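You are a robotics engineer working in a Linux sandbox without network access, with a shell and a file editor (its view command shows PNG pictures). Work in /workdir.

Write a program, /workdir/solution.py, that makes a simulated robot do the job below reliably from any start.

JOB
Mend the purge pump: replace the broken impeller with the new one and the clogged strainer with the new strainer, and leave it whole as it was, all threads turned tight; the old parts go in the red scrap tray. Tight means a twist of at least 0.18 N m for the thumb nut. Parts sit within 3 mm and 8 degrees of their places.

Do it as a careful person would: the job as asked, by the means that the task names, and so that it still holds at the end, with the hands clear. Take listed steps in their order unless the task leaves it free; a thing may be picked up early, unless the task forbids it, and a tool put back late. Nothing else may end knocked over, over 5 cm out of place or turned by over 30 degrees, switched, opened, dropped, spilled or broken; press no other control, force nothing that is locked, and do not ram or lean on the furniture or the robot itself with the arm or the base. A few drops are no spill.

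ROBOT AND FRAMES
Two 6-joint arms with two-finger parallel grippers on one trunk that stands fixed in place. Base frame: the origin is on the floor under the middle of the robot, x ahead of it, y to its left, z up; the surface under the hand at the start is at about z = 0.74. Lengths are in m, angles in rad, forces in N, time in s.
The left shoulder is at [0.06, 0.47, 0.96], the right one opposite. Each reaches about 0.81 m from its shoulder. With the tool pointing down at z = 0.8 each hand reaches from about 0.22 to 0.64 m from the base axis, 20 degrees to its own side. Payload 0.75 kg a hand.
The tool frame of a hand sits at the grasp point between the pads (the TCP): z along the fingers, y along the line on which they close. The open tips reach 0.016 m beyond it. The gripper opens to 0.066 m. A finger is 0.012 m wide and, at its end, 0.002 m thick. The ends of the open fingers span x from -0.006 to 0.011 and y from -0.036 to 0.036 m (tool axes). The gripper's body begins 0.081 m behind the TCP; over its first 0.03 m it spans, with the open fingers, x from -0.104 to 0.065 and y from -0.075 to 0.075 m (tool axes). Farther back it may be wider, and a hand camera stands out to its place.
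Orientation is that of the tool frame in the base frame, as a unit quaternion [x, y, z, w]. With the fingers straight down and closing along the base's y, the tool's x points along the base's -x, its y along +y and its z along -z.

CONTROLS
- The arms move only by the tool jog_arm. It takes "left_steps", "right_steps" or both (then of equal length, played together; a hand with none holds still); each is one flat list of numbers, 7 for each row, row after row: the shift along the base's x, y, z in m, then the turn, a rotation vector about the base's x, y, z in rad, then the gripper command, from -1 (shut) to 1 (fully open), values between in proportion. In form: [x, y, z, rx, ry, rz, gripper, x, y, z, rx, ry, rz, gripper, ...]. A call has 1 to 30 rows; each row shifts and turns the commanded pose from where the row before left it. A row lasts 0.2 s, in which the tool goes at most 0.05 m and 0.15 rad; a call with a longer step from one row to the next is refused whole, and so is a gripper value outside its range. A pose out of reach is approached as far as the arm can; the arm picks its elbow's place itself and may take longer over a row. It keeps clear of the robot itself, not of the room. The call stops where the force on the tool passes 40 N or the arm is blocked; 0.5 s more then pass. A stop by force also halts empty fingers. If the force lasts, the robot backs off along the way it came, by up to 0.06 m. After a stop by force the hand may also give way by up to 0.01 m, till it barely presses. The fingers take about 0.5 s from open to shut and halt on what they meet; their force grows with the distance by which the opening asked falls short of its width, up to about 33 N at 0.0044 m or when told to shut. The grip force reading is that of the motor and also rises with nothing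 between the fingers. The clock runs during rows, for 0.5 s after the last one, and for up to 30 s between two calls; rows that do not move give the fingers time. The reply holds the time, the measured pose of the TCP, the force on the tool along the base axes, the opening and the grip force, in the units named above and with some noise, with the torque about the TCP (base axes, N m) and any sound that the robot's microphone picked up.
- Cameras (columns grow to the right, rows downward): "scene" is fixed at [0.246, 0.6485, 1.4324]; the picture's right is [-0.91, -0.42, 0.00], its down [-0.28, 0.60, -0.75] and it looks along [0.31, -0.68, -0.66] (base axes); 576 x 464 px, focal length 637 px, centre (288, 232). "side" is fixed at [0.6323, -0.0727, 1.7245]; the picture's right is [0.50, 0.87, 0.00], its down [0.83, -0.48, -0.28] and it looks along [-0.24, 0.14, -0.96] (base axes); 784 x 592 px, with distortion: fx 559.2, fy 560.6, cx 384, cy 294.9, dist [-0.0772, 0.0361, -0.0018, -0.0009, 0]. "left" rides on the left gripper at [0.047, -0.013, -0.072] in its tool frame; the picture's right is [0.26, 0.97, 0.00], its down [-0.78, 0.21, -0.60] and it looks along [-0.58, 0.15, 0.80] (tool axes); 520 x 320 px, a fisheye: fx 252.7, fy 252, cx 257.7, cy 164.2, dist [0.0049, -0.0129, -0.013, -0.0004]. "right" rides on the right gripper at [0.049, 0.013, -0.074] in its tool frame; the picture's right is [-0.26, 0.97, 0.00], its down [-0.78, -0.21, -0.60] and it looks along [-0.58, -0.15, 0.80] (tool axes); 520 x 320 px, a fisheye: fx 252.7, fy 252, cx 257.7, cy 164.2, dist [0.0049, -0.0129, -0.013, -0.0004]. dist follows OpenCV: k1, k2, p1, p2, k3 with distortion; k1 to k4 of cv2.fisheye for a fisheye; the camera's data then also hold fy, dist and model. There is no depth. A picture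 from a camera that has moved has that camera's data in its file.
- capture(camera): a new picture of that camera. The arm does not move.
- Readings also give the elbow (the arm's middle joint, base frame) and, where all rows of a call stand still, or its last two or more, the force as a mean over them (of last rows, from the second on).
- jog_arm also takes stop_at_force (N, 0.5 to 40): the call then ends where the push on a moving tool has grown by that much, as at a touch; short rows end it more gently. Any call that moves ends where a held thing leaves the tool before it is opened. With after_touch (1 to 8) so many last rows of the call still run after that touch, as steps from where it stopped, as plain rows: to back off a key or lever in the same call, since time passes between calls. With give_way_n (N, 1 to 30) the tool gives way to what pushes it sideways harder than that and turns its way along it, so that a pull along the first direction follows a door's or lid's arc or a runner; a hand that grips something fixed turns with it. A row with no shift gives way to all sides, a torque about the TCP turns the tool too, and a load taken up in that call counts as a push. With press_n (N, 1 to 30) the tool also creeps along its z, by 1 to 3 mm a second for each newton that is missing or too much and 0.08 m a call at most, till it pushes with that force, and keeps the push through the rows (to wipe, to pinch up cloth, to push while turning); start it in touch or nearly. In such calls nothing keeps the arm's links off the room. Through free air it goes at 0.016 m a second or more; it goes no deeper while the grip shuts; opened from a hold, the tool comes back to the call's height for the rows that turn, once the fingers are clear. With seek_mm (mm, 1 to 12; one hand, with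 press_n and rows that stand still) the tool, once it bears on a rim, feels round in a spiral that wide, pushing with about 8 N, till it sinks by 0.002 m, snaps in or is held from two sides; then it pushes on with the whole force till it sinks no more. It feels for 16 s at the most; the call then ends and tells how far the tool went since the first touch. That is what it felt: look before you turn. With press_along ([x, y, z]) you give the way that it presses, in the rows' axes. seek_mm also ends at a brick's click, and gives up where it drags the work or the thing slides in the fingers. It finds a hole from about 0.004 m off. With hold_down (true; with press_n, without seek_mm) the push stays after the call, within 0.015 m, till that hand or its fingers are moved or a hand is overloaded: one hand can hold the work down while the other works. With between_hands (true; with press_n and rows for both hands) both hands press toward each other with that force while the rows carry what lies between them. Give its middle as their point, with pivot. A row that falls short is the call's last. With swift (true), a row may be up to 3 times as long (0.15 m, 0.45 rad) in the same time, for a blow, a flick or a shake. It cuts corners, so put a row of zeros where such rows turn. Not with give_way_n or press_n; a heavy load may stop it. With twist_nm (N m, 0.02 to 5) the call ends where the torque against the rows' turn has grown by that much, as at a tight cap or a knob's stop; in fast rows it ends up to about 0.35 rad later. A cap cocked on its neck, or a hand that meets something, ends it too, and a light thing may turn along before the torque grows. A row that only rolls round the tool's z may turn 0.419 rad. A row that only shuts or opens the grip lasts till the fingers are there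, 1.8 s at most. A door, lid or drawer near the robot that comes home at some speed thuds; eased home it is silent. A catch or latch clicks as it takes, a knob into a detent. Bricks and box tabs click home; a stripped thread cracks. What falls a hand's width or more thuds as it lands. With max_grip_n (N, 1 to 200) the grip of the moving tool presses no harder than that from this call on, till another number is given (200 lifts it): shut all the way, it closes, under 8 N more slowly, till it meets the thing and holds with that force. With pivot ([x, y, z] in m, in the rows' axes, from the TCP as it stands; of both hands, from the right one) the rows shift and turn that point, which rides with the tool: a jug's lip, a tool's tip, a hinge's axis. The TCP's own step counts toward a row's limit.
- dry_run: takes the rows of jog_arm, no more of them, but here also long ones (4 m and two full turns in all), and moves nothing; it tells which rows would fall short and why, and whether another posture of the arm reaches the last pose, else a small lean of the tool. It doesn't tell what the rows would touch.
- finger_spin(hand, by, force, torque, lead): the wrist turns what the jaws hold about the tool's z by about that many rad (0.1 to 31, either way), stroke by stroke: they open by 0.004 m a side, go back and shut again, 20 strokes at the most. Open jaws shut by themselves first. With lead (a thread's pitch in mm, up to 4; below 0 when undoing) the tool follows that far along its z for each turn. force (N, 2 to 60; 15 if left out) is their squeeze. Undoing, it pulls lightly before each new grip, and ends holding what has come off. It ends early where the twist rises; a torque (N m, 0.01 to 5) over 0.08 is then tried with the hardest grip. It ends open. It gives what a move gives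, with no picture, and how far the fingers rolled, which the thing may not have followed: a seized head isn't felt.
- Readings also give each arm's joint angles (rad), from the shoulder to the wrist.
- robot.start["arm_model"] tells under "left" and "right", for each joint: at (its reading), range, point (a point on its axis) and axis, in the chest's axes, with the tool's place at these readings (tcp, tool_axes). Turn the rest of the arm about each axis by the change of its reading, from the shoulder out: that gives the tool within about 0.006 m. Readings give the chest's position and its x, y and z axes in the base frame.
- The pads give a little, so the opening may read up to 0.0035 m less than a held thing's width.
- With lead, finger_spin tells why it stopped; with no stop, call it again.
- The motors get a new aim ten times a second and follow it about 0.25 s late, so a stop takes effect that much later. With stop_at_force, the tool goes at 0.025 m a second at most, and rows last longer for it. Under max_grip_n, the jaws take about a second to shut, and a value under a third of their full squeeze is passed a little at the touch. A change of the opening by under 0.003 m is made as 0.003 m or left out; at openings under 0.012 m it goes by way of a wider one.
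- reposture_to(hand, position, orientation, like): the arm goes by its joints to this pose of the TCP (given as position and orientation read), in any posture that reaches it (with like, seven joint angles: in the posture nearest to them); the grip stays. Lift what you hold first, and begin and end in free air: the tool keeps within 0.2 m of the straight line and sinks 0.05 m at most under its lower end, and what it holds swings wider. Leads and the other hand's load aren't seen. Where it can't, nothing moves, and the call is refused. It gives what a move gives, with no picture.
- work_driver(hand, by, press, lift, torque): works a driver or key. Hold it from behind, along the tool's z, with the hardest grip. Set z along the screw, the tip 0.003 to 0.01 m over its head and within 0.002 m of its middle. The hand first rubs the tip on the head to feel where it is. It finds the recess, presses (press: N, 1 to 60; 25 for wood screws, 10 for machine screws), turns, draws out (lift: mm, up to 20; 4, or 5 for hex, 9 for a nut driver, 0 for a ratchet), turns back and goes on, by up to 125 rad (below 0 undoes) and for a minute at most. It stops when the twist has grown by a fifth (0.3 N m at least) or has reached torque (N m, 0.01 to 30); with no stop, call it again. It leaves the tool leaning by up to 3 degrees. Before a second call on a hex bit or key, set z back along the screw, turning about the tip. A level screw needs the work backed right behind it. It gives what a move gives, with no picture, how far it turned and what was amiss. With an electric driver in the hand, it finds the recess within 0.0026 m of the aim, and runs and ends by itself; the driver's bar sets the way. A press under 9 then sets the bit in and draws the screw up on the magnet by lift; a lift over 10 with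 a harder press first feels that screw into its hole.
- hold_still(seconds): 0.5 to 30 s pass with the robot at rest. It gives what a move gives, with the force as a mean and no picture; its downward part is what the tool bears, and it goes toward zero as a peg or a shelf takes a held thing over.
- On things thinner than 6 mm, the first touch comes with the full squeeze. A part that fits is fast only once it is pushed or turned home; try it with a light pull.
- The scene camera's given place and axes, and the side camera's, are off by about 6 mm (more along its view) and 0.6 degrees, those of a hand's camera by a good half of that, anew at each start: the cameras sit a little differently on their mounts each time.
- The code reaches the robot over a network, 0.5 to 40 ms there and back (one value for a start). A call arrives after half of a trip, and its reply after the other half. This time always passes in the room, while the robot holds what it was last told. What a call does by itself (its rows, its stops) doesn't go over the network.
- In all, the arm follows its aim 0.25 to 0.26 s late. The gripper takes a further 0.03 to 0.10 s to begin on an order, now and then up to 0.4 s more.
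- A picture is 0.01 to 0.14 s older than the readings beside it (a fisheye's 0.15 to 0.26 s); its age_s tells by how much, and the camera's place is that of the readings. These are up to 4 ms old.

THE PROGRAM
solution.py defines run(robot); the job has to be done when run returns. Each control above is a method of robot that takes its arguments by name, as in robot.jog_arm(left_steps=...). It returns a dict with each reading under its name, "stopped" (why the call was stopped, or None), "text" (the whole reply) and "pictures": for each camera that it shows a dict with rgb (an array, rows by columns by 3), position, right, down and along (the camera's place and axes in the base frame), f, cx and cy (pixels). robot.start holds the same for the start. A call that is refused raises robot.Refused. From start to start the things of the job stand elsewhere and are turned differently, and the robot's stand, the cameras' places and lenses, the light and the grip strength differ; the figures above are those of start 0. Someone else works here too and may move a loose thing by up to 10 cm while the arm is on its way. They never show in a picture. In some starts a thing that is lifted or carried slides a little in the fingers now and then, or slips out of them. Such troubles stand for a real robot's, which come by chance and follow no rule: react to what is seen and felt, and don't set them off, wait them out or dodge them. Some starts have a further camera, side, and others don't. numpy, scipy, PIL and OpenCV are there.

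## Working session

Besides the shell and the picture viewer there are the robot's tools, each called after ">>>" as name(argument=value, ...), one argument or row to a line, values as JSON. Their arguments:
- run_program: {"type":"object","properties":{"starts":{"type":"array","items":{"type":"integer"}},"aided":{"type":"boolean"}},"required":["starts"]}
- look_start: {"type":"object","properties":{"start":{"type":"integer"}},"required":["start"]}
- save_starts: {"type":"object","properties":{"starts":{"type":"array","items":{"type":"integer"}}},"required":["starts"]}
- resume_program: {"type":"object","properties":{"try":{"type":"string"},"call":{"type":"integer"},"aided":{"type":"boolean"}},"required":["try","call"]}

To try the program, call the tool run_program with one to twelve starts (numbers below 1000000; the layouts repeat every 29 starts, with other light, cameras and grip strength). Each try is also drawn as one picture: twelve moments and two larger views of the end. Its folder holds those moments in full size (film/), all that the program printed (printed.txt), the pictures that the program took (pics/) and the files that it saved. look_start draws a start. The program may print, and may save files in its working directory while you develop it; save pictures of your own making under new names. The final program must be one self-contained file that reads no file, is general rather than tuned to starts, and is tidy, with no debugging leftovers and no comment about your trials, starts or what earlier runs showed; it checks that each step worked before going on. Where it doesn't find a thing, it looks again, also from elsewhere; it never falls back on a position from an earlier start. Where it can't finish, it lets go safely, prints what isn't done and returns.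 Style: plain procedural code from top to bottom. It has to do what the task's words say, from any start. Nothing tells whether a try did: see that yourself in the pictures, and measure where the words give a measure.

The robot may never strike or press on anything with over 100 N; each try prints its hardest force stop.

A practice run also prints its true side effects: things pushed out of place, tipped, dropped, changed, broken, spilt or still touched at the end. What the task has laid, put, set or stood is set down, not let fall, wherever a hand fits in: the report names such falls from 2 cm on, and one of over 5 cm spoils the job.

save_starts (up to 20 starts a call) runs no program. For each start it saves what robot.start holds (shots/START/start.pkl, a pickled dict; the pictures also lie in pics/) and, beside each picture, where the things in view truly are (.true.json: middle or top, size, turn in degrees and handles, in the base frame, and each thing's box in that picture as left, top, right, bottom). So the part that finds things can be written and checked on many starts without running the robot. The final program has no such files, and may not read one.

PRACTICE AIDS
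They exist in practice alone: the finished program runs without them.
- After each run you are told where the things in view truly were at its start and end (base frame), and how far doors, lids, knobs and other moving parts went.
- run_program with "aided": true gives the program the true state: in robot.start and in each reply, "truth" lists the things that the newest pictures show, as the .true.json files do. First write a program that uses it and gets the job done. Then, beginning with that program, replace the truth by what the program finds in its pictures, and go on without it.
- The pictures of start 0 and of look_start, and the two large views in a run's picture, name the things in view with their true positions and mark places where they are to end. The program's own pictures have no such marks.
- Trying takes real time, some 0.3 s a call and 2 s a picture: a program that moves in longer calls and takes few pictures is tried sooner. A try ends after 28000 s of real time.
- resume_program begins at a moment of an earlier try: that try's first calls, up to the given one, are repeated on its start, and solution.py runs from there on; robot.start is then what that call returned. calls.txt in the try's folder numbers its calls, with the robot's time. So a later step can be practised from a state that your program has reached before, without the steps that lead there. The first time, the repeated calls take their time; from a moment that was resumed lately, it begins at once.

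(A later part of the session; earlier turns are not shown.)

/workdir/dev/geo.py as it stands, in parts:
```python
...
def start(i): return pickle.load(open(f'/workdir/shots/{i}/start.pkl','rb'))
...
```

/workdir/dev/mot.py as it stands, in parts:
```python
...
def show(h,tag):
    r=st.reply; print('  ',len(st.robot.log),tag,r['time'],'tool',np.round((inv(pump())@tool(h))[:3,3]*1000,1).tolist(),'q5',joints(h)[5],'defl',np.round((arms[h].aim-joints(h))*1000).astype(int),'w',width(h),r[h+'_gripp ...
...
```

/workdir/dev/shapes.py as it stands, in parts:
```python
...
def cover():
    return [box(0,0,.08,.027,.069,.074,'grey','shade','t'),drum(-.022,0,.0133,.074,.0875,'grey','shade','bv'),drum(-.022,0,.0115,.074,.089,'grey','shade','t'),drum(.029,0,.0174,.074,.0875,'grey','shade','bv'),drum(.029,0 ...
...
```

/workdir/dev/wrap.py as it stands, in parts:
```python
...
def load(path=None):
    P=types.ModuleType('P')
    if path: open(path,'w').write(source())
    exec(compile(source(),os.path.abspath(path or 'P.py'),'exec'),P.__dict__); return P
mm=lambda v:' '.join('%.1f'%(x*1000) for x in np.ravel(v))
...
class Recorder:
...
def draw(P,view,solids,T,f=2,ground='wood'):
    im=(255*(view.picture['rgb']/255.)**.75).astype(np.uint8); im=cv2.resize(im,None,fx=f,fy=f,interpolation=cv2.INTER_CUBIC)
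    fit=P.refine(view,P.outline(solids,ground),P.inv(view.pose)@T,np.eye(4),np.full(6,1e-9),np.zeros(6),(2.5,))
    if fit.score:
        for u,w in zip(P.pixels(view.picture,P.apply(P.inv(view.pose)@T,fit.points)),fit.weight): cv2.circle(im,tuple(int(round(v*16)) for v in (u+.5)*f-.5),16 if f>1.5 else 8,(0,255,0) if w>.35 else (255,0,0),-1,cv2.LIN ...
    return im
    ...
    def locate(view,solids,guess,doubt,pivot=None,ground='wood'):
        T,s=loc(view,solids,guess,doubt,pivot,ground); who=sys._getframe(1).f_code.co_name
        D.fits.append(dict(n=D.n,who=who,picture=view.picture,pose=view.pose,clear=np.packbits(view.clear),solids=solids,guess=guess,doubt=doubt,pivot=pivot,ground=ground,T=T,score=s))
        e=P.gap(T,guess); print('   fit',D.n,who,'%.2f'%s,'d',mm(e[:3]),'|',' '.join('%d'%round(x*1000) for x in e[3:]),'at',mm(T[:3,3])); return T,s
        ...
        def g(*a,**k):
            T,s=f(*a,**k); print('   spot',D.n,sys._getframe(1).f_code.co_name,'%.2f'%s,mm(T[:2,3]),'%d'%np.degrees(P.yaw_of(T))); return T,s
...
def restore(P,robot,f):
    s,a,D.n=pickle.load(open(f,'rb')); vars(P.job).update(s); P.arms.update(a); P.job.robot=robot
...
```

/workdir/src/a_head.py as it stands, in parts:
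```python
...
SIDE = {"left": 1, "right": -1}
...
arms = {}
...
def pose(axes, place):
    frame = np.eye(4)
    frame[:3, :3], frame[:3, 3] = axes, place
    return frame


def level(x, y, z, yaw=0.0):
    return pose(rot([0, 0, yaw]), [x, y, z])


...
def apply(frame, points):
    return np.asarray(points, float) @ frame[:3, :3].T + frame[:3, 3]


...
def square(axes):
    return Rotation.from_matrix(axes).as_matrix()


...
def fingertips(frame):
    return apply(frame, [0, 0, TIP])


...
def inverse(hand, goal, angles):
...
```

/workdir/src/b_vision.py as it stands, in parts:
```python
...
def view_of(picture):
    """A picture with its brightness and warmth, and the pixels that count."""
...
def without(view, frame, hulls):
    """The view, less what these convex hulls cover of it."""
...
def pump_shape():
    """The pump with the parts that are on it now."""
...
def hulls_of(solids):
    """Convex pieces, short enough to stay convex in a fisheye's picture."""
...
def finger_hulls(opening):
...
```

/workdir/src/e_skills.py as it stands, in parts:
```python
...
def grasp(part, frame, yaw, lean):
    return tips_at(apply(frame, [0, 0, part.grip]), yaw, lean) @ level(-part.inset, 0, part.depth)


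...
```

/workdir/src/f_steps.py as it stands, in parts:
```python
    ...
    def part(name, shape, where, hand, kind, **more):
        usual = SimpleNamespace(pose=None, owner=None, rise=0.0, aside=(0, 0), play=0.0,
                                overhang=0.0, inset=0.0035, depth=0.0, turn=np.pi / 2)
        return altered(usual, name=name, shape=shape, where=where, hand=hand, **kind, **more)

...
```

```bash
cd /workdir; sed -n 140,384p src/b_vision.py
```

```text
def lowest(solids, frame):
    return apply(frame, np.vstack(hulls_of(solids)))[:, 2].min()


def finger_hulls(opening):
    blade = [(0.008, 0, 0.016), (0.008, 0.002, 0.016), (-0.0014, 0, 0.016), (-0.026, 0.0066, -0.052),
             (0.018, 0.023, -0.033), (0.018, 0.005, -0.033), (0.01, 0.007, -0.066),
             (-0.02, 0.007, -0.066)]
    knuckle = [(0.0175 + 0.0085 * np.cos(angle), y, -0.044 + 0.0085 * np.sin(angle))
               for angle in np.linspace(-1, 2, 8) for y in (0.0055, 0.0265)]
    knuckle += [(0.022, 0.007, -0.07), (0.022, 0.03, -0.07), (-0.02, 0.007, -0.066)]
    return [(np.array(hull) + [0, opening / 2, 0]) * [1, side, 1]
            for side in (-1, 1) for hull in (blade, knuckle)]


def finger_edges(hand, opening):
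    points, ways, signs = [], [], []
    for side in (-1, 1):
        lines = [((0.0086, 0.0023, 0.0154), (0.0149, 0.0152, -0.0145), 20, -1)]
        if side == SIDE[hand] or opening > 0.045:
            lines += [((-0.0016, 0.0001, 0.0142), (-0.0226, 0.006, -0.0452), 24, 1),
                      ((0.006, 0, 0.016), (0.001, 0, 0.016), 5, 1)]
        for start, end, count, dark in lines:
            line = (np.linspace(start, end, count) + [0, opening / 2, 0]) * [1, side, 1]
            points += list(line)
            ways += [(line[1] - line[0]) / norm(line[1] - line[0])] * count
            signs += [[dark * side, 0]] * count
    return np.array(points), np.array(ways), np.array(signs)


def distance(solids, frame, points):
    """How far each point is from the nearest of the solids."""
    points, nearest = apply(inv(frame), points), np.inf
    for solid in solids:
        offset = np.abs(points[..., :2] - solid.middle)
        across = (np.maximum(norm(offset, axis=-1) - solid.half[0], 0) if solid.round
                  else norm(np.maximum(offset - solid.half, 0), axis=-1))
        nearest = np.minimum(nearest, np.hypot(across, np.maximum(points[..., 2] - solid.high, 0)))
    return nearest


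def cast(solids, eye, points, ground, shrink=0.0):
    """Where the rays from the eye through the points first meet a solid, and the paint there."""
    rays = points - eye
    rays[np.abs(rays) < 1e-9] = 1e-9
    runs = rays[:, :2]
    nearest = np.full(len(points), np.inf)
    paint = np.tile(np.array(PAINT[ground], float), (len(points), 1))
    for solid in solids:
        start, half = eye[:2] - solid.middle, solid.half - shrink
        lids = np.sort((np.array([solid.low, solid.high - shrink]) - eye[2]) / rays[:, 2:], 1)
        if solid.round:
            length = (runs ** 2).sum(1)
            middle = -(runs @ start) / length
            chord = middle ** 2 - (start @ start - half[0] ** 2) / length
            chord = np.sign(chord) * np.sqrt(np.abs(chord))
            near, far = middle - chord, middle + chord
        else:
            walls = np.sort([(-half - start) / runs, (half - start) / runs], 0)
            near, far = walls[0].max(1), walls[1].min(1)
        enter = np.maximum(near, lids[:, 0])
        hit = (enter > 0) & (enter < np.minimum(far, lids[:, 1])) & (enter < nearest)
        nearest[hit] = enter[hit]
        paint[hit] = np.where((near > lids[:, 0])[hit, None], PAINT[solid.side], PAINT[solid.top])
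    return nearest, paint


def wire(solids, eye):
    """Points along the solids' lines, and the way that each line runs there."""
    points, ways, straight = [], [], []
    for solid in solids:
        lines = solid.lines + "b" * int(eye[2] < solid.low)
        heights = [z for z, key in ((solid.high, "t"), (solid.low, "b")) if key in lines]
        if solid.round:
            radius, towards = solid.half[0], eye[:2] - solid.middle
            angles = np.linspace(0, 2 * np.pi, min(60, int(3200 * radius) + 6), endpoint=False)
            ring = np.c_[np.cos(angles), np.sin(angles), 0 * angles]
            for z in heights:
                points.append([*solid.middle, z] + radius * ring)
                ways.append(np.cross([0, 0, 1], ring))
            spread = np.arccos(min(1, radius / norm(towards)))
            angles = np.arctan2(towards[1], towards[0]) + np.array([-spread, spread])
            posts = solid.middle + radius * np.c_[np.cos(angles), np.sin(angles)]
        else:
            posts = solid.middle + solid.half * [(-1, -1), (1, -1), (1, 1), (-1, 1)]
            straight += [((*posts[k - 1], z), (*posts[k], z)) for z in heights for k in range(4)]
        if "v" in lines:
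            straight += [((*post, solid.low), (*post, solid.high)) for post in posts]
    for start, end in np.array(straight):
        count = int(np.clip(norm(end - start) / 0.0025, 2, 60))
        points.append(start + (end - start) * (np.arange(count)[:, None] + 0.5) / count)
        ways.append(np.tile((end - start) / norm(end - start), (count, 1)))
    return np.vstack(points), np.vstack(ways)


def outline(solids, ground="wood"):
    """A function that gives the edges which an eye sees: their points, ways and signs."""
    def edges(eye):
        points, ways = wire(solids, eye)
        across, far = np.cross(points - eye, ways), norm(points - eye, axis=1)
        size = norm(across, axis=1) + 1e-12
        across *= (0.0005 * far / size)[:, None]
        before = cast(solids, eye, points - across, ground)[1]
        after = cast(solids, eye, points + across, ground)[1]
        signs = 1.0 * (after[:, ::2] > before[:, 1::2]) - (before[:, ::2] > after[:, 1::2])
        seen = cast(solids, eye, points, ground, 1e-4)[0] > 0.999
        seen &= (size > 0.25 * far) & (before != after).any(1)
        return points[seen], ways[seen], signs[seen]
    return edges


# ---------------------------------------------------------------- fitting outlines to pictures
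# A thing's pose in the camera is sought as outer @ nudge(change) @ inner,
# where doubt tells how large each of the six parts of the change may be.

def trace(view, frame, points, ways):
    """The edge points in the picture, their normals, and which of them are in sight."""
    spots = pixels(view.picture, apply(frame, points))
    along = pixels(view.picture, apply(frame, points + 1e-4 * ways)) - spots
    along /= norm(along, axis=1)[:, None] + 1e-12
    column, row = np.clip(np.round(spots).astype(int), 0, np.array(view.clear.shape[::-1]) - 1).T
    return spots, np.c_[-along[:, 1], along[:, 0]], view.clear[row, column] > 0


def crossings(view, spots, normals, signs, span):
    """The three strongest edges across each spot: how far off they are, and how sure."""
    offsets = np.arange(-span - 1, span + 1.01, 0.5)
    lines = spots[:, None] + offsets[:, None] * normals[:, None]
    along = normals[:, None, ::-1] * [1, -1]
    tones = sum(sample(view.tones, lines + k * along) for k in (-1.5, 0, 1.5)) / 3
    slope = tones[:, 2:] - tones[:, :-2]
    mean = cv2.blur(tones, (17, 1), borderType=cv2.BORDER_REPLICATE)[:, 1:-1] + [30, 0]
    slope[..., 1] -= slope[..., 0] * mean[..., 1] / mean[..., 0]
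    slope = slope / mean[..., :1]
    slope = np.where(signs[:, None] != 0, slope * signs[:, None], 0.8 * np.abs(slope))
    strength = np.maximum(slope.sum(-1), 0)
    before, here, after = strength[:, :-2], strength[:, 1:-1], strength[:, 2:]
    peaks = np.where((here > before) & (here >= after), here, 0)
    places = offsets[2:-2] + 0.25 * (before - after) / np.minimum(before - 2 * here + after, -1e-9)
    best = np.argsort(-peaks, axis=1)[:, :3]
    peaks = np.take_along_axis(peaks, best, 1)
    trust = peaks ** 2 / (peaks ** 2 + 0.025 ** 2) * np.sqrt(peaks / (peaks[:, :1] + 1e-9))
    return np.take_along_axis(places, best, 1), trust


def refine(view, edges, outer, inner, doubt, change, spans=(6, 3, 2.5)):
    """Draw the outline onto the nearest edges. The score is the share of it that lies on one."""
    for span in spans:
        frame = outer @ nudge(change) @ inner
        points, ways, signs = edges(inv(frame)[:3, 3])
        spots, normals, seen = trace(view, frame, points, ways)
        if seen.sum() < 12:
            return SimpleNamespace(change=change, score=0.0, weight=np.zeros(0))
        points, spots, normals = points[seen], spots[seen], normals[seen]
        places, trust = crossings(view, spots, normals, signs[seen], span)

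        def moved(change):
            now = pixels(view.picture, apply(outer @ nudge(change) @ inner, points))
            return ((now - spots) * normals).sum(1)

        slopes = np.array([moved(change + 1e-5 * unit) / 1e-5 for unit in np.eye(6)]).T * doubt
        for blur in np.geomspace(0.6 * span, max(0.8, 0.2 * span), 6):
            misses = places - moved(change)[:, None]
            weights = trust / (1 + (misses / blur) ** 2) ** 2
            best = np.arange(len(points)), weights.argmax(1)
            pull = slopes.T * weights[best] / (2 * blur) ** 2
            change = change + doubt * np.linalg.solve(pull @ slopes + np.eye(6),
                                                      pull @ misses[best] - change / doubt)
    return SimpleNamespace(change=change, score=weights[best].mean(), weight=weights[best],
                           points=points, normals=normals,
                           hits=spots + normals * places[best][:, None])


def guesses(view, edges, outer, inner, doubt, knee=0.06):
    """The four likeliest changes, out of many that are tried on an ever sharper picture."""
    random = np.random.default_rng(0)
    points, ways, signs = edges(inv(outer @ inner)[:3, 3])
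    if len(points) == 0:
        return np.zeros((1, 6))
    normals, seen = trace(view, outer @ inner, points, ways)[1:]
    some = np.argsort(random.random(len(points)) - 0.3 * seen)[:140]
    points, normals, signs = apply(inner, points[some]), np.float32(normals[some]), signs[some]
    light = view.tones[..., 0] + 30
    tones = cv2.GaussianBlur(np.dstack([np.log(light), view.tones[..., 1] / light]), (0, 0), 0.8)
    slopes = np.dstack(np.gradient(tones, axis=(1, 0))) * view.clear[..., None]
    changes = np.vstack([np.zeros(6), random.normal(size=(6000, 6)) * doubt])
    for blur, spread in ((4, 0.2), (2.5, 0.09), (1.5, 0)):
        field = cv2.GaussianBlur(slopes, (0, 0), blur) * (2.5 * blur) * view.clear[..., None]
        turns = outer[:3, :3] @ Rotation.from_rotvec(changes[:, 3:]).as_matrix()
        placed = points @ turns.transpose(0, 2, 1) + apply(outer, changes[:, :3])[:, None]
        spots = pixels(view.picture, np.float32(placed))
        slope = sample(field, spots)
        slope = slope[..., :2] * normals[:, :1] + slope[..., 2:] * normals[:, 1:]
        power = np.maximum(np.where(signs != 0, slope * signs, 0.5 * np.abs(slope)).sum(-1), 0) ** 2
        scores = (power / (power + knee ** 2)).mean(1) - 0.002 * ((changes / doubt) ** 2).sum(1)
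        best = []
        for index in np.argsort(-scores)[:600]:
            if not best or np.abs(spots[best] - spots[index]).mean((1, 2)).min() > 0.8 * blur:
                best.append(index)
            if len(best) == 20:
                break
        scatter = random.normal(size=(100, len(best), 6)) * doubt * spread
        scatter[0] = 0
        changes = (changes[best] + scatter).reshape(-1, 6)
    return changes[:4]


def locate(view, solids, guess, doubt, pivot=None, ground="wood"):
    """Where the view shows the solids, near a guessed pose, and the score of the fit."""
    if abs(guess[2, 2]) < 0.3:      # the light falls on the side of a thing that lies
        solids = [altered(solid, top=solid.side, side=solid.top) for solid in solids]
    pivot = guess if pivot is None else pivot
    problem = view, outline(solids, ground), inv(view.pose) @ pivot, inv(pivot) @ guess, np.array(doubt)
    fits = [refine(*problem, change) for change in guesses(*problem)]
    best = max(fits, key=lambda fit: fit.score * fit.weight.sum())
    return pivot @ nudge(best.change) @ inv(pivot) @ guess, best.score


def calibrate(hand):
    """Over the bare board: find the camera's true place on the hand, and the board's colour."""
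    doubt = np.array([0.002, 0.002, 0.0045, 0.005, 0.005, 0.005])
    inner, change, fits = inv(arms[hand].mount), None, []
    for opening in (OPEN, 0.02):
        send(hand, [opening])
        view = view_of(job.robot.capture(camera=hand)["pictures"][hand])
        problem = view, lambda eye: finger_edges(hand, width(hand)), np.eye(4), inner
        if change is None:
            change = guesses(*problem, 1.4 * doubt, knee=0.5)[0]
        fits.append(refine(*problem, 4 * doubt, change, (4, 3, 3)))
        change = fits[-1].change
        if fits[-1].score < 0.5:
            raise Trouble(f"the {hand} camera does not show the fingers clearly")

    def misses(change):
        return np.hstack([change / doubt] + [
            ((pixels(view.picture, apply(nudge(change) @ inner, fit.points)) - fit.hits)
             * fit.normals).sum(1) * np.sqrt(fit.weight) / 0.4 for fit in fits])

    arms[hand].mount = inv(nudge(least_squares(misses, change, x_scale=doubt).x) @ inner)
    arms[hand].wood = np.median(view.rgb[20:110, 170:350], axis=(0, 1))
    arms[hand].calibrated = True
```

```bash
cd /workdir; cat > dev/d158.py <<'EOF'
import sys,json; sys.path.insert(0,'/workdir/dev')
from wrap import *
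from PIL import Image
P=load(); restore(P,None,'/workdir/runs/027_start304/state_1.pkl'); j=P.job
hand='left'; side=1
axes = [[0.2566 * side, -0.7758, -0.5764], [0.9665, 0.2058 * side, 0.1532 * side],[0, -0.5964, 0.8027]]
M=P.pose(P.square(axes), [0.0485, -0.0128 * side, -0.0745]); P.arms[hand].mount=M
j.cover.where='board'
for n in j.nuts: n.where='board'
j.old[0].where='tray'; part=j.new[0]; part.where='hand'
ims=[]; hold=None; q=np.array([0.5,0.7,1.1,0,1,0.])
for n in (387,389,395,398,406,408,416,423,431,446,454,498):
    p=json.load(open(f'runs/038_start158/pics/{n}_left.json')); p['rgb']=np.array(Image.open(f'runs/038_start158/pics/{n}_left.png').convert('RGB'))
    C=P.pose(P.square(np.array([p['right'],p['down'],p['along']]).T),p['position']); T=C@P.inv(M)
    q=P.inverse(hand,T,q)
    print(n,'joints',np.round(q,2),'lean %.2f'%np.arccos(-T[2,2]),end=' ')
    if n>431: print(); continue
    v=P.view_of(p); v.pose=C; v=P.without(v,T,P.finger_hulls(.013))
    if hold is None: hold=P.inv(P.grasp(part,np.eye(4),0,.58))
    F,s=P.locate(v,part.shape,T@hold,[.003,.001,.003,.03,.1,.03],T@P.level(0,0,.013),'any'); hold=P.inv(T)@F
    v2=P.without(v,F,P.hulls_of(part.shape))
    best=max((P.locate(v2,P.pump_shape(),P.level(.432,-.008,P.BOARD,np.radians(y)),[.007]*3+[.035]*3,T) for y in (-84,)),key=lambda r:r[1])
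    R=P.inv(best[0])@F
    print('s %.2f %.2f'%(s,best[1]),'foot',mm(R[:3,3]-part.seat),'tilt',mm(R[:2,2]),'tips in part',mm(P.apply(P.inv(hold),[0,0,.016])),'hold tilt %.2f'%np.arccos(-hold[2,2]))
    if n in(389,395,398,406): ims.append(draw(P,v2,P.pump_shape(),best[0],f=1.6)//2+draw(P,v,part.shape,F,f=1.6,ground='any')//2)
cv2.imwrite('dev/show.png',np.vstack([np.hstack(ims[:2]),np.hstack(ims[2:])])[...,::-1])
EOF
python3 dev/d158.py
for f in runs/02[1-9]_*/out.txt runs/03*_*/out.txt; do awk -v f=$f '/STEP put the broken/{on=1} /STEP fit the new impeller/{on=0} on&&/ seen /{print f, $0}' $f; done | cut -c6-150 | head -70
```

```text
387 joints [ 0.89  0.53  1.44  0.03  0.6  -0.05] lean 0.57 s 0.30 0.76 foot 4.6 -0.8 56.4 tilt 88.3 88.6 tips in part 7.9 0.0 21.5 hold tilt 0.65
389 joints [ 0.88  0.59  1.47  0.06  0.52 -0.08] lean 0.57 s 0.37 0.68 foot 0.5 3.1 22.5 tilt 135.2 140.0 tips in part 8.8 0.7 21.2 hold tilt 0.71
395 joints [ 0.88  0.63  1.47  0.07  0.49 -0.1 ] lean 0.55 s 0.53 0.72 foot 0.3 0.1 3.6 tilt 111.6 120.1 tips in part 11.0 1.3 18.6 hold tilt 0.67
398 joints [ 0.88  0.59  1.47  0.07  0.53 -0.09] lean 0.55 s 0.52 0.66 foot -4.1 -3.3 24.4 tilt 64.4 81.5 tips in part 13.8 1.6 16.7 hold tilt 0.61
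406 joints [ 0.89  0.58  1.58  0.04  0.32 -0.08] lean 0.67 s 0.59 0.67 foot 1.4 -0.1 16.6 tilt 52.9 28.7 tips in part 14.8 1.7 17.3 hold tilt 0.69
408 joints [ 0.89  0.56  1.58  0.01  0.34 -0.06] lean 0.67 s 0.58 0.67 foot -2.2 0.3 22.6 tilt 78.2 27.4 tips in part 14.8 1.7 17.6 hold tilt 0.70
416 joints [ 0.89  0.56  1.66  0.06  0.16 -0.11] lean 0.76 s 0.60 0.63 foot 0.9 -0.3 16.3 tilt 35.6 4.8 tips in part 15.0 1.7 18.2 hold tilt 0.75
423 joints [ 0.88  0.55  1.69  0.17  0.1  -0.18] lean 0.80 s 0.61 0.63 foot 1.3 -0.1 16.6 tilt 33.8 47.7 tips in part 15.2 1.7 19.2 hold tilt 0.81
431 joints [ 0.88  0.55  1.74  0.97  0.01 -0.88] lean 0.85 s 0.59 0.62 foot 0.3 -0.5 16.5 tilt -40.6 96.6 tips in part 15.4 1.8 19.4 hold tilt 0.83
446 joints [ 0.88  0.52  1.76  0.69  0.01 -0.73] lean 0.86 
454 joints [ 0.84  0.55  1.75 -1.91 -0.    3.21] lean 0.84 
498 joints [ 0.36  0.46  2.09 -0.47 -0.25  0.32] lean 0.82 
021_start100/out.txt   323 seen foot 0.8 0.8 -0.0 tilt -11.2 -2.6 yaw 0 defl 0 22 0 0 -4 0 w 12.5 Fz 8.9 M -0.02
021_start101/out.txt   306 seen foot 0.4 0.6 0.4 tilt 16.4 9.4 yaw 0 defl -2 26 -2 -3 -7 2 w 12.2 Fz 12.5 M -0.08
021_start102/out.txt   329 seen foot 0.5 0.8 1.1 tilt 27.2 -10.4 yaw 0 defl 0 29 -4 -3 -1 -4 w 12.5 Fz 13.3 M 0.04
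021_start103/out.txt   345 seen foot 1.3 2.3 0.7 tilt -60.7 -0.0 yaw 0 defl 2 23 0 11 -5 11 w 12.1 Fz 8.5 M -0.08
021_start104/out.txt   324 seen foot 0.4 0.0 14.7 tilt 8.2 2.6 yaw 0 defl 0 26 -2 3 -3 0 w 12.2 Fz 7.2 M 0.03
021_start104/out.txt   329 seen foot 1.1 0.7 16.4 tilt 2.1 -5.6 yaw 0 defl 0 26 0 4 -5 0 w 12.2 Fz 8.9 M -0.04
021_start104/out.txt   338 seen foot 1.0 0.8 1.3 tilt 6.5 2.1 yaw 0 defl 2 26 0 3 -6 0 w 12.2 Fz 11.5 M 0.0
021_start105/out.txt   328 seen foot 0.7 2.3 -0.9 tilt -13.4 -23.0 yaw 0 defl 0 23 2 2 -10 1 w 12.2 Fz 9.1 M -0.02
021_start106/out.txt   296 seen foot 1.3 0.6 0.1 tilt -14.2 0.7 yaw 0 defl 0 24 0 -3 -6 0 w 12.2 Fz 9.1 M 0.01
021_start107/out.txt   339 seen foot 0.6 0.8 -0.0 tilt -6.3 4.5 yaw 0 defl 0 23 2 3 -10 0 w 12.5 Fz 7.7 M -0.03
021_start108/out.txt   336 seen foot 1.6 1.6 1.5 tilt -13.1 -13.0 yaw 0 defl 0 25 0 3 -6 0 w 12.2 Fz 12.5 M 0.03
021_start109/out.txt   338 seen foot 0.2 0.7 1.6 tilt 26.4 -3.0 yaw 0 defl -2 25 2 -1 -10 -5 w 12.2 Fz 9.3 M 0.0
021_start110/out.txt   342 seen foot 1.8 0.8 -0.2 tilt 2.4 -17.9 yaw 0 defl 0 22 0 -6 -3 0 w 12.1 Fz 8.6 M -0.03
025_start112/out.txt   352 seen foot 0.8 -0.1 1.5 tilt 18.3 -8.7 yaw 0 defl 0 25 0 -2 -6 3 w 12.5 Fz 10.0 M -0.03
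025_start113/out.txt   320 seen foot -0.3 -0.1 2.2 tilt 25.7 3.0 yaw 0 defl 0 25 0 3 -9 0 w 12.2 Fz 10.3 M -0.05
025_start120/out.txt   328 seen foot 0.9 1.2 0.3 tilt -24.3 -33.3 yaw 0 defl 0 25 0 -3 -8 0 w 12.2 Fz 9.9 M 0.02
025_start201/out.txt   367 seen foot -0.2 -0.3 1.1 tilt -10.0 1.4 yaw 0 defl 0 24 0 4 -6 0 w 12.8 Fz 11.4 M -0.03
025_start202/out.txt   470 seen foot 1.1 0.4 0.3 tilt 1.8 9.2 yaw 0 defl 0 24 3 5 -7 0 w 12.2 Fz 8.0 M 0.04
025_start203/out.txt   409 seen foot 0.5 0.4 0.7 tilt -7.7 -3.9 yaw 0 defl 0 22 2 0 -10 2 w 12.3 Fz 7.4 M 0.02
025_start204/out.txt   476 seen foot 0.9 -0.2 0.6 tilt 14.7 5.9 yaw 0 defl 0 19 7 6 -15 2 w 12.5 Fz 9.3 M -0.03
025_start3/out.txt   297 seen foot 0.9 0.8 0.0 tilt -15.7 -8.9 yaw 0 defl 0 23 0 0 -2 0 w 12.9 Fz 6.6 M -0.01
```

View /workdir/dev/show.png

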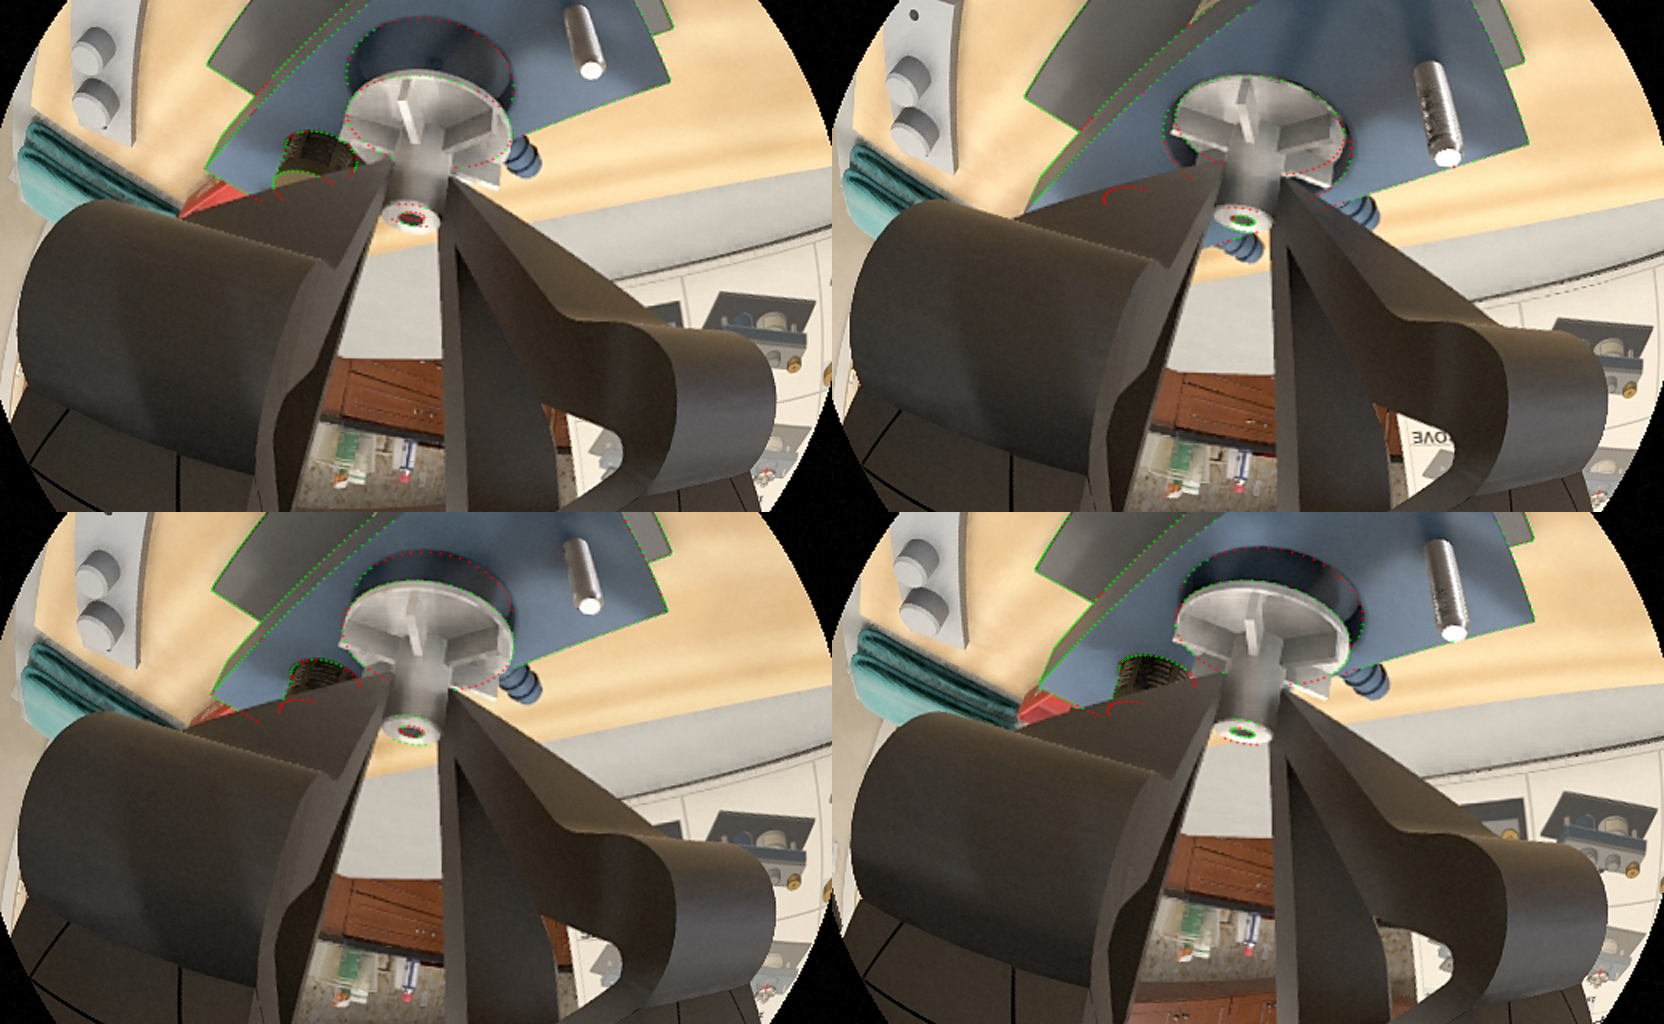

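```bash
cd /workdir; cat > dev/leans.py <<'EOF'
import sys,json,glob,os; sys.path.insert(0,'/workdir/dev')
from wrap import *
P=load(); restore(P,None,'/workdir/runs/027_start304/state_1.pkl'); j=P.job
M={}
for hand,side in P.SIDE.items():
    axes = [[0.2566 * side, -0.7758, -0.5764], [0.9665, 0.2058 * side, 0.1532 * side],[0, -0.5964, 0.8027]]
    M[hand]=P.pose(P.square(axes), [0.0485, -0.0128 * side, -0.0745])
for run in sorted(sum((glob.glob(f'runs/{r}_*') for r in sys.argv[1:]),[])):
    fs=sorted((f for f in glob.glob(run+'/pics/*.json') if not os.path.basename(f).startswith('000') and 'true' not in f),key=lambda f:int(os.path.basename(f).split('_')[0]))
    groups=[]; minb=(9,0)
    for f in fs:
        n,hand=os.path.basename(f)[:-5].split('_'); 
        if hand not in M: continue
        p=json.load(open(f)); T=P.pose(P.square(np.array([p['right'],p['down'],p['along']]).T),p['position'])@P.inv(M[hand])
        lean=np.arccos(-T[2,2]); tip=P.fingertips(T)
        if lean>.25 and tip[2]<.9:
            q=P.inverse(hand,T,np.array([0.7,0.6,1.3,0,.8,0.])); minb=min(minb,(q[4],int(n)))
            if groups and groups[-1][0]==hand and np.linalg.norm(groups[-1][2]-tip[:2])<.02 and int(n)-groups[-1][1]<20: groups[-1][1]=int(n); groups[-1][3].append(tip[2]); groups[-1][5]=lean
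            else: groups.append([hand,int(n),tip[:2],[tip[2]],lean,lean])
    print(run[5:],'minbend %.2f@%d'%minb,'|',' '.join('%s%d:%.2f>%.2f x%d'%(g[0][0],g[1],g[4],g[5],len(g[3])) for g in groups if min(g[3])>.803 and len(g[3])>2))
EOF
python3 dev/leans.py 028 036 038 022
```

```text
022_start111 minbend 9.00@0 | 
022_start112 minbend 9.00@0 | 
022_start113 minbend 0.19@400 | l363:0.41>0.38 x3 l415:0.40>0.37 x3
022_start114 minbend 0.27@403 | l366:0.30>0.29 x3 l422:0.40>0.37 x3
022_start115 minbend 0.21@416 | r336:0.28>0.28 x4 l430:0.41>0.37 x3 r483:0.35>0.41 x3
022_start116 minbend 0.56@363 | r368:0.46>0.45 x4
022_start117 minbend 9.00@0 | 
022_start118 minbend 0.18@386 | r309:0.26>0.26 x3 l347:0.38>0.37 x3 l401:0.47>0.46 x3
022_start119 minbend 9.00@0 | 
022_start120 minbend 9.00@0 | 
022_start121 minbend 0.54@338 | r332:0.41>0.40 x4
022_start122 minbend 0.39@405 | r332:0.32>0.34 x4 l419:0.27>0.27 x3
028_start123 minbend 0.62@347 | r341:0.40>0.39 x4 l379:0.36>0.33 x3
028_start124 minbend 0.27@409 | r88:0.29>0.28 x3 r356:0.38>0.38 x4 l409:0.56>0.63 x7 r727:0.29>0.27 x3
028_start125 minbend 0.23@363 | r321:0.30>0.29 x4 r363:0.72>0.71 x3 l415:0.45>0.41 x3 r680:0.29>0.28 x3
028_start126 minbend 0.31@373 | r294:0.31>0.29 x4 l392:0.35>0.33 x3
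028_start127 minbend 0.34@389 | l351:0.50>0.49 x5 l403:0.34>0.31 x3
028_start128 minbend 0.63@432 | r425:0.35>0.34 x4
028_start129 minbend 0.31@411 | r307:0.27>0.27 x3 r330:0.34>0.35 x4 l425:0.36>0.34 x3
028_start130 minbend 0.67@395 | r389:0.39>0.38 x4 l434:0.29>0.27 x3
028_start131 minbend 0.25@421 | l87:0.29>0.28 x3 l383:0.36>0.32 x3 l436:0.37>0.35 x3
028_start132 minbend 0.20@358 | r300:0.33>0.33 x4 l358:0.68>0.67 x7
028_start133 minbend 0.37@424 | l444:0.33>0.30 x3
028_start134 minbend 9.00@0 | 
036_start135 minbend 0.30@368 | r295:0.30>0.31 x4 l385:0.46>0.46 x3
036_start136 minbend 0.41@406 | r332:0.37>0.36 x4 l427:0.32>0.30 x3
036_start137 minbend 0.57@449 | r358:0.31>0.30 x4 l412:0.32>0.29 x7 r429:0.36>0.37 x4
036_start138 minbend 0.23@421 | r338:0.25>0.26 x3 l384:0.30>0.29 x3 l440:0.35>0.32 x3
036_start139 minbend 0.12@419 | l435:0.45>0.43 x3
036_start140 minbend 0.47@400 | 
036_start141 minbend 0.29@425 | l385:0.51>0.50 x3 l446:0.40>0.36 x3
036_start142 minbend 0.17@451 | l415:0.39>0.36 x3 l471:0.40>0.39 x3
036_start143 minbend 0.26@432 | l395:0.33>0.30 x5 l449:0.41>0.38 x3
036_start144 minbend 0.24@451 | l415:0.27>0.28 x5 l469:0.38>0.35 x3
036_start145 minbend 0.56@358 | r363:0.46>0.45 x4
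036_start146 minbend 9.00@0 | 
038_start147 minbend 0.18@387 | r312:0.26>0.29 x4 l350:0.37>0.35 x3 l402:0.46>0.45 x3
038_start148 minbend 0.59@406 | 
038_start149 minbend 0.37@434 | 
038_start150 minbend 0.66@411 | r405:0.41>0.40 x4
038_start151 minbend 0.26@413 | r335:0.31>0.30 x4 l431:0.36>0.34 x3
038_start152 minbend 0.59@358 | r345:0.42>0.41 x4 l384:0.35>0.35 x3
038_start153 minbend 0.41@437 | r95:0.28>0.27 x3 r348:0.38>0.38 x4 l397:0.54>0.54 x5 l451:0.29>0.27 x3 r731:0.33>0.32 x3
038_start154 minbend 0.15@386 | r339:0.25>0.26 x3 r386:0.73>0.75 x3 l438:0.42>0.40 x3
038_start155 minbend 0.34@390 | r308:0.30>0.31 x4 l404:0.32>0.31 x3
038_start156 minbend 0.28@408 | l366:0.50>0.47 x5 l425:0.39>0.36 x3
038_start157 minbend 0.60@341 | r329:0.33>0.32 x4
038_start158 minbend -0.25@498 | r336:0.34>0.34 x4 l446:0.57>0.86 x14 l475:0.84>0.85 x6
```

```bash
cd /workdir; python3 - <<'EOF'
import pickle,glob
s=pickle.load(open(sorted(glob.glob('shots/*/start.pkl'))[0],'rb'))
for h in ('left','right'): print(h,s['arm_model'][h]['range'],s['arm_model'][h]['axis'])
EOF
cat dev/devsol.py; cat dev/ed.py; cat src/d_survey.py | sed -n 1,208p
```

```text
left [[-3.05433, 3.05433], [-1.81514, 1.22173], [0.0, 0.0], [0.03491, 3.10669], [-3.05433, 3.05433], [-1.8326, 2.19911], [-3.05433, 3.05433]] [[0.0, 0.0, -1.0], [0.7812, 0.6243, 0.0], [0.0, 0.0, 0.0], [0.7812, 0.6243, 0.0], [-0.6221, 0.7786, -0.0822], [0.7813, 0.6242, -0.0015], [0.0109, -0.0113, 0.9999]]
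right [[-3.05433, 3.05433], [-1.81514, 1.22173], [0.0, 0.0], [0.03491, 3.10669], [-3.05433, 3.05433], [-1.8326, 2.19911], [-3.05433, 3.05433]] [[0.0, 0.0, 1.0], [-0.7768, 0.6297, 0.0], [0.0, 0.0, 0.0], [-0.7768, 0.6297, 0.0], [0.6297, 0.7768, 0.0084], [-0.7768, 0.6297, 0.0009], [-0.0093, -0.01, -0.9999]]
import sys; sys.path.insert(0,'/workdir/dev')
from wrap import *
def run(robot): probe(robot,lambda P,r:P.run(r))
def edit(path, *pairs):
    path='/workdir/src/'+path; s=open(path).read()
    for a,b in pairs:
        assert s.count(a)==1,(path,a,s.count(a))
        s=s.replace(a,b)
    open(path,'w').write(s)
def between(path,a,b=None):
    s=open('/workdir/src/'+path).read(); i=s.index(a); return s[i:(s.index(b,i) if b else None)]
# ---------------------------------------------------------------- searching

# What a thing looks like from afar: a patch, and the mix of colours in which it stands out.
PALE, DARK, WARM, NOT_RED = (-0.5, 0, 1), (0.3, 0, -1), (1, 0, -0.7), (-0.7, 0.7, 0)
PATCHES = {"pump and its shadow": (box(0, 0, 0.09, 0.054, 0, 0.025), (-0.55, -0.45, 0)),
           "pump": (box(0, 0, 0.09, 0.054, 0, 0.025), (-1, 0, 0.7)),
           "scrap tray": (box(0, 0, 0.063, 0.053, 0, 0.016), (1, -1, 0)),
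           "cover": (COVER[0], (-1, 0, 1)),
           "left nut": (NUT[0], DARK),
           "right nut": (NUT[0], DARK),
           "broken impeller": (drum(0, 0.02, 0, 0.007), DARK),
           "clogged strainer": (drum(0, 0.012, 0, 0.02), DARK),
           "new impeller": (drum(0, 0.02, 0, 0.007), (-0.9, 0, 1)),
           "new strainer": (drum(0, 0.012, 0, 0.02), PALE)}


def lattice(low_x, high_x, half_y, step):
    x, y = np.meshgrid(np.arange(low_x, high_x + 1e-6, step), np.arange(-half_y, half_y + 1e-6, step))
    return np.dstack([x, y, 0 * x])


TABLE = lattice(0.1, 0.76, 0.57, 0.003) + [0, 0, BOARD]


def from_above(views, height, mix):
    """One map of the table out of the views, by how it differs from the board, and what they see."""
    tone = seen = 0
    for view in views:
        spots = pixels(view.picture, apply(inv(view.pose), TABLE + [0, 0, height]))
        clear = sample(view.clear, spots)
        tone = tone + clear * (np.log((sample(view.rgb, spots) + 8) / (view.wood + 8)) @ mix)
        seen = seen + clear
    return tone / np.maximum(seen, 1), seen > 0


def mean_over(maps, patch, yaw, near, far):
    """The mean of the maps over a band round the patch, for each place that it may have."""
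    half = 0.003 * np.ceil((norm(patch.half) + far) / 0.003)
    away = distance([patch], level(0, 0, 0, yaw), lattice(-half, half, half, 0.003) + [0, 0, patch.low])
    band = (away >= near) & (away <= far)
    return cv2.filter2D(np.float32(maps), -1, band / band.sum(), borderType=cv2.BORDER_CONSTANT)


def best_pose(scores, yaws):
    turn, *place = np.unravel_index(np.argmax(scores), np.shape(scores))
    return level(*TABLE[tuple(place)], yaws[turn]), np.max(scores)


def standing_out(views, patch, mix, yaws, area):
    """How much the patch stands out from a plain surround, at each yaw and each place."""
    tone, seen = from_above(views, patch.high, mix)
    maps, scores = np.dstack([tone ** 0, tone, tone ** 2]) * (seen & area)[..., None], []
    for yaw in yaws:
        inner, outer = mean_over(maps, patch, yaw, 0, 0), mean_over(maps, patch, yaw, 0.007, 0.018)
        share = np.minimum(inner[..., 0], 1.5 * outer[..., 0])
        inner, outer = (means / np.maximum(means[..., :1], 0.05) for means in (inner, outer))
        spread = np.sqrt(np.maximum(outer[..., 2] - outer[..., 1] ** 2, 0))
        scores.append(share * np.maximum(inner[..., 1] - outer[..., 1] - 0.5 * spread, 0))
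    return np.array(scores)


def pick_out(views, patch, mix, area):
    """The likeliest pose of a patch within an area of the table, and its score."""
    if patch.round:
        scores = sum(standing_out([view], patch, mix, [0], area) ** 3 for view in views)
        return best_pose(np.cbrt(scores), [0])
    yaws = np.linspace(-np.pi, 0, 32)[1:]
    return best_pose(standing_out(views, patch, mix, yaws, area), yaws)


def look_around():
    """Views of the whole board from both hands, from another height each time."""
    job.rounds += 1
    height, views = 1.03 - 0.025 * (job.rounds % 4), []
    for hand in working_first():
        for x, y in ((0.24, 0.24), (0.33, 0.07), (0.45, 0.22)):
            travel(hand, tips_at([x, y * SIDE[hand], height], 0), opening=OPEN)
            views.append(look(hand))
    return views


def look_down_on(hand, frame):
    travel(hand, frame @ tips_at([-0.04 * SIDE[hand], -0.03, 0.155], np.pi / 2), opening=OPEN)


def find_pump():
    """Find the pump from afar, make sure of it from close by, and measure it with each hand."""
    views = look_around()
    area = np.all([reach(hand, TABLE) < 0.9 for hand in HANDS], 0) & (abs(TABLE[..., 0] - 0.43) < 0.21)
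    for _ in range(3):
        guess = pick_out(views, *PATCHES["pump and its shadow"], area)[0]
        away = norm(TABLE - guess[:3, 3], axis=-1)
        guess = pick_out(views, *PATCHES["pump"], away < 0.18)[0]
        area &= away > 0.1
        hand = min(HANDS, key=lambda hand: reach(hand, guess[:3, 3]))
        look_down_on(hand, guess)
        view, found = look(hand), guess
        for doubt in (0.012, 0.005):
            found, score = locate(view, pump_shape(), found, [doubt] * 3 + [5 * doubt] * 3, tool(hand))
        if score > 0.47:
            break
    else:
        raise Trouble("the pump does not show on the table")
    job.state[24:] = found[0, 3], found[1, 3], yaw_of(found)
    pump_may_have_moved(0.03)
    for hand in working_first():
        if not arms[hand].calibrated:
            aside = SIDE[hand] * (0.19 - 0.02 * job.rounds)
            travel(hand, tips_at([0.38, pump()[1, 3] + aside, BOARD + 0.155], 0))
            calibrate(hand)
        look_down_on(hand, pump())
        see_pump(hand, 0.011)
    job.pump_known = True


def find_board(views):
    """Lay the board's outline where its colour ends."""
    tone, seen = from_above(views, 0, (1, 0, -1))
    wood = seen * (0.5 - np.minimum(np.abs(tone) / 0.3, 1))
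    core, yaws = box(0, 0, *(BOARD_HALF - 0.015), 0, 0), -np.pi / 2 + np.linspace(-0.3, 0.3, 21)
    scores = [mean_over(wood, core, yaw, 1e-6, 0.015) - mean_over(wood, core, yaw, 0.015, 0.03)
              for yaw in yaws]
    job.board, score = best_pose(scores * (norm(TABLE - pump()[:3, 3], axis=-1) < 0.25), yaws)
    if score < 0.15:
        raise Trouble("the board's edges do not show")


def floors_for(thing):
    """What a thing may lie on, from the top down, with the colours in which it stands out there."""
    floors = [(box(0, 0, *BOARD_HALF, 0, 0), job.board, 0.0, PATCHES[thing.name][1]),
              (box(0, 0, *BOARD_HALF + 0.1, 0, 0), job.board, -0.009, WARM)]
    if thing.where == "fallen":
        floors[:0] = [(PUMP_SHUT[0], pump(), 0.074 if job.cover.where == "pump" else 0.066, WARM),
                      (PUMP_BASE[0], pump(), 0.007, WARM), (TRAY[0], job.tray.pose, 0.004, NOT_RED)]
    return floors


def likely_places(thing, views):
    """Where the views show something of the thing's size and colour, the likeliest first."""
    places, taken = [], np.zeros(TABLE.shape[:2], bool)
    for floor, frame, height, mix in floors_for(thing):
        area, bare = (distance([floor], frame, TABLE) == 0) & ~taken, views
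        taken |= area
        for solids, at in known_shapes():
            above = [solid for solid in solids if solid is not floor and solid.high > height + 0.003]
            bare = [without(view, at, hulls_of(above)) for view in bare]
        for _ in range(2):
            guess, score = pick_out(bare, *shifted(PATCHES[thing.name][:1], 0, 0, height), mix, area)
            area &= norm(TABLE - guess[:3, 3], axis=-1) > 0.025
            if score > 0.1:
                places.append((score, raised(guess, height)))
    if thing is job.cover:      # on the pump it has no surround to stand out from
        places.append((0.1, raised(pump(), 0.072)))
    if thing.where == "fallen":
        places = [(score / (0.2 + norm(gap(guess, thing.pose)[:2])), guess) for score, guess in places]
    return [guess for score, guess in sorted(places, key=lambda place: -place[0])]


def resting_poses(thing, place):
    """The ways in which a thing may lie with its middle over a place."""
    for tilt in thing.rests if thing.where == "fallen" else [0]:
        count = (10 if 0 < tilt < 3 else 1) if thing.shape[0].round else 2
        for turn in np.arange(count) * 2 * np.pi / count:
            frame = pose(rot([0, 0, turn]) @ rot([tilt, 0, 0]), 0) @ level(*-middle_of(thing.shape))
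            yield place @ raised(frame, -lowest(thing.shape, frame))


def recognise(view, thing, place):
    """The best fit near a place for each way of lying; its evidence grows with the outline shown."""
    ground, doubt, fits, bare = "wood" if place[2, 3] == BOARD else "any", flat(0.009), [], view
    if thing.where == "fallen":
        tilt = 0.03 if ground == "wood" else 0.15
        doubt = [0.008, 0.008, 0.002 + 0.03 * tilt, tilt, tilt, 0.25]
    for solids, frame in known_shapes():
        alike = [solid for solid in solids if solid.top == thing.shape[0].top]
        bare = without(bare, frame, hulls_of(alike))
    for frame in resting_poses(thing, place):
        found, score = locate(view, thing.shape, frame, doubt, raised(place, 0.01), ground)
        length = len(outline(thing.shape, ground)((inv(found) @ view.pose)[:3, 3])[0])
        sure = score > 0.43 if thing.where == "lost" else score > 0.38 and tinted(bare, thing, found)
        fits.append(SimpleNamespace(pose=found, score=score, sure=sure, evidence=score * length ** 0.7))
    return fits


def search(thing, views):
    """Go to the likely places till a close look shows the thing; give back its pose.
    What has fallen is looked at from two sides, since glare may hide its colour from one."""
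    for place in likely_places(thing, views):
        at, looks = place[:3, 3], []
        hand = min(HANDS, key=lambda hand: reach(hand, at))
        if reach(hand, at) > 0.76 or at[0] < 0.22:
            continue
        above = tips_at(at, outward(hand, at), 0.6 * lean_for(hand, at, outward(hand, at)))
        for roll in [0] if thing.where == "lost" else [2 * (-1) ** job.rounds, 0]:
            travel(hand, above @ level(0, 0, 0, roll) @ level(0.02, 0, -0.125), OPEN)
            looks.append(recognise(look(hand), thing, place))
        fits = max(zip(*looks), key=lambda fits: sum(fit.evidence for fit in fits))
        if any(fit.sure for fit in fits) and all(fit.score > 0.33 for fit in fits):
            thing.hand = thing.hand or hand
            return max(fits, key=lambda fit: fit.score).pose
    for part in job.new:
        if thing.where == "fallen" and part.where == "board":
            part.where = "lost"     # what fell may have knocked it aside and lie in its place
    if thing.hand and thing is not job.tray:
        thing.where = "fallen"
    raise Trouble(f"the {thing.name} is not to be seen")
```

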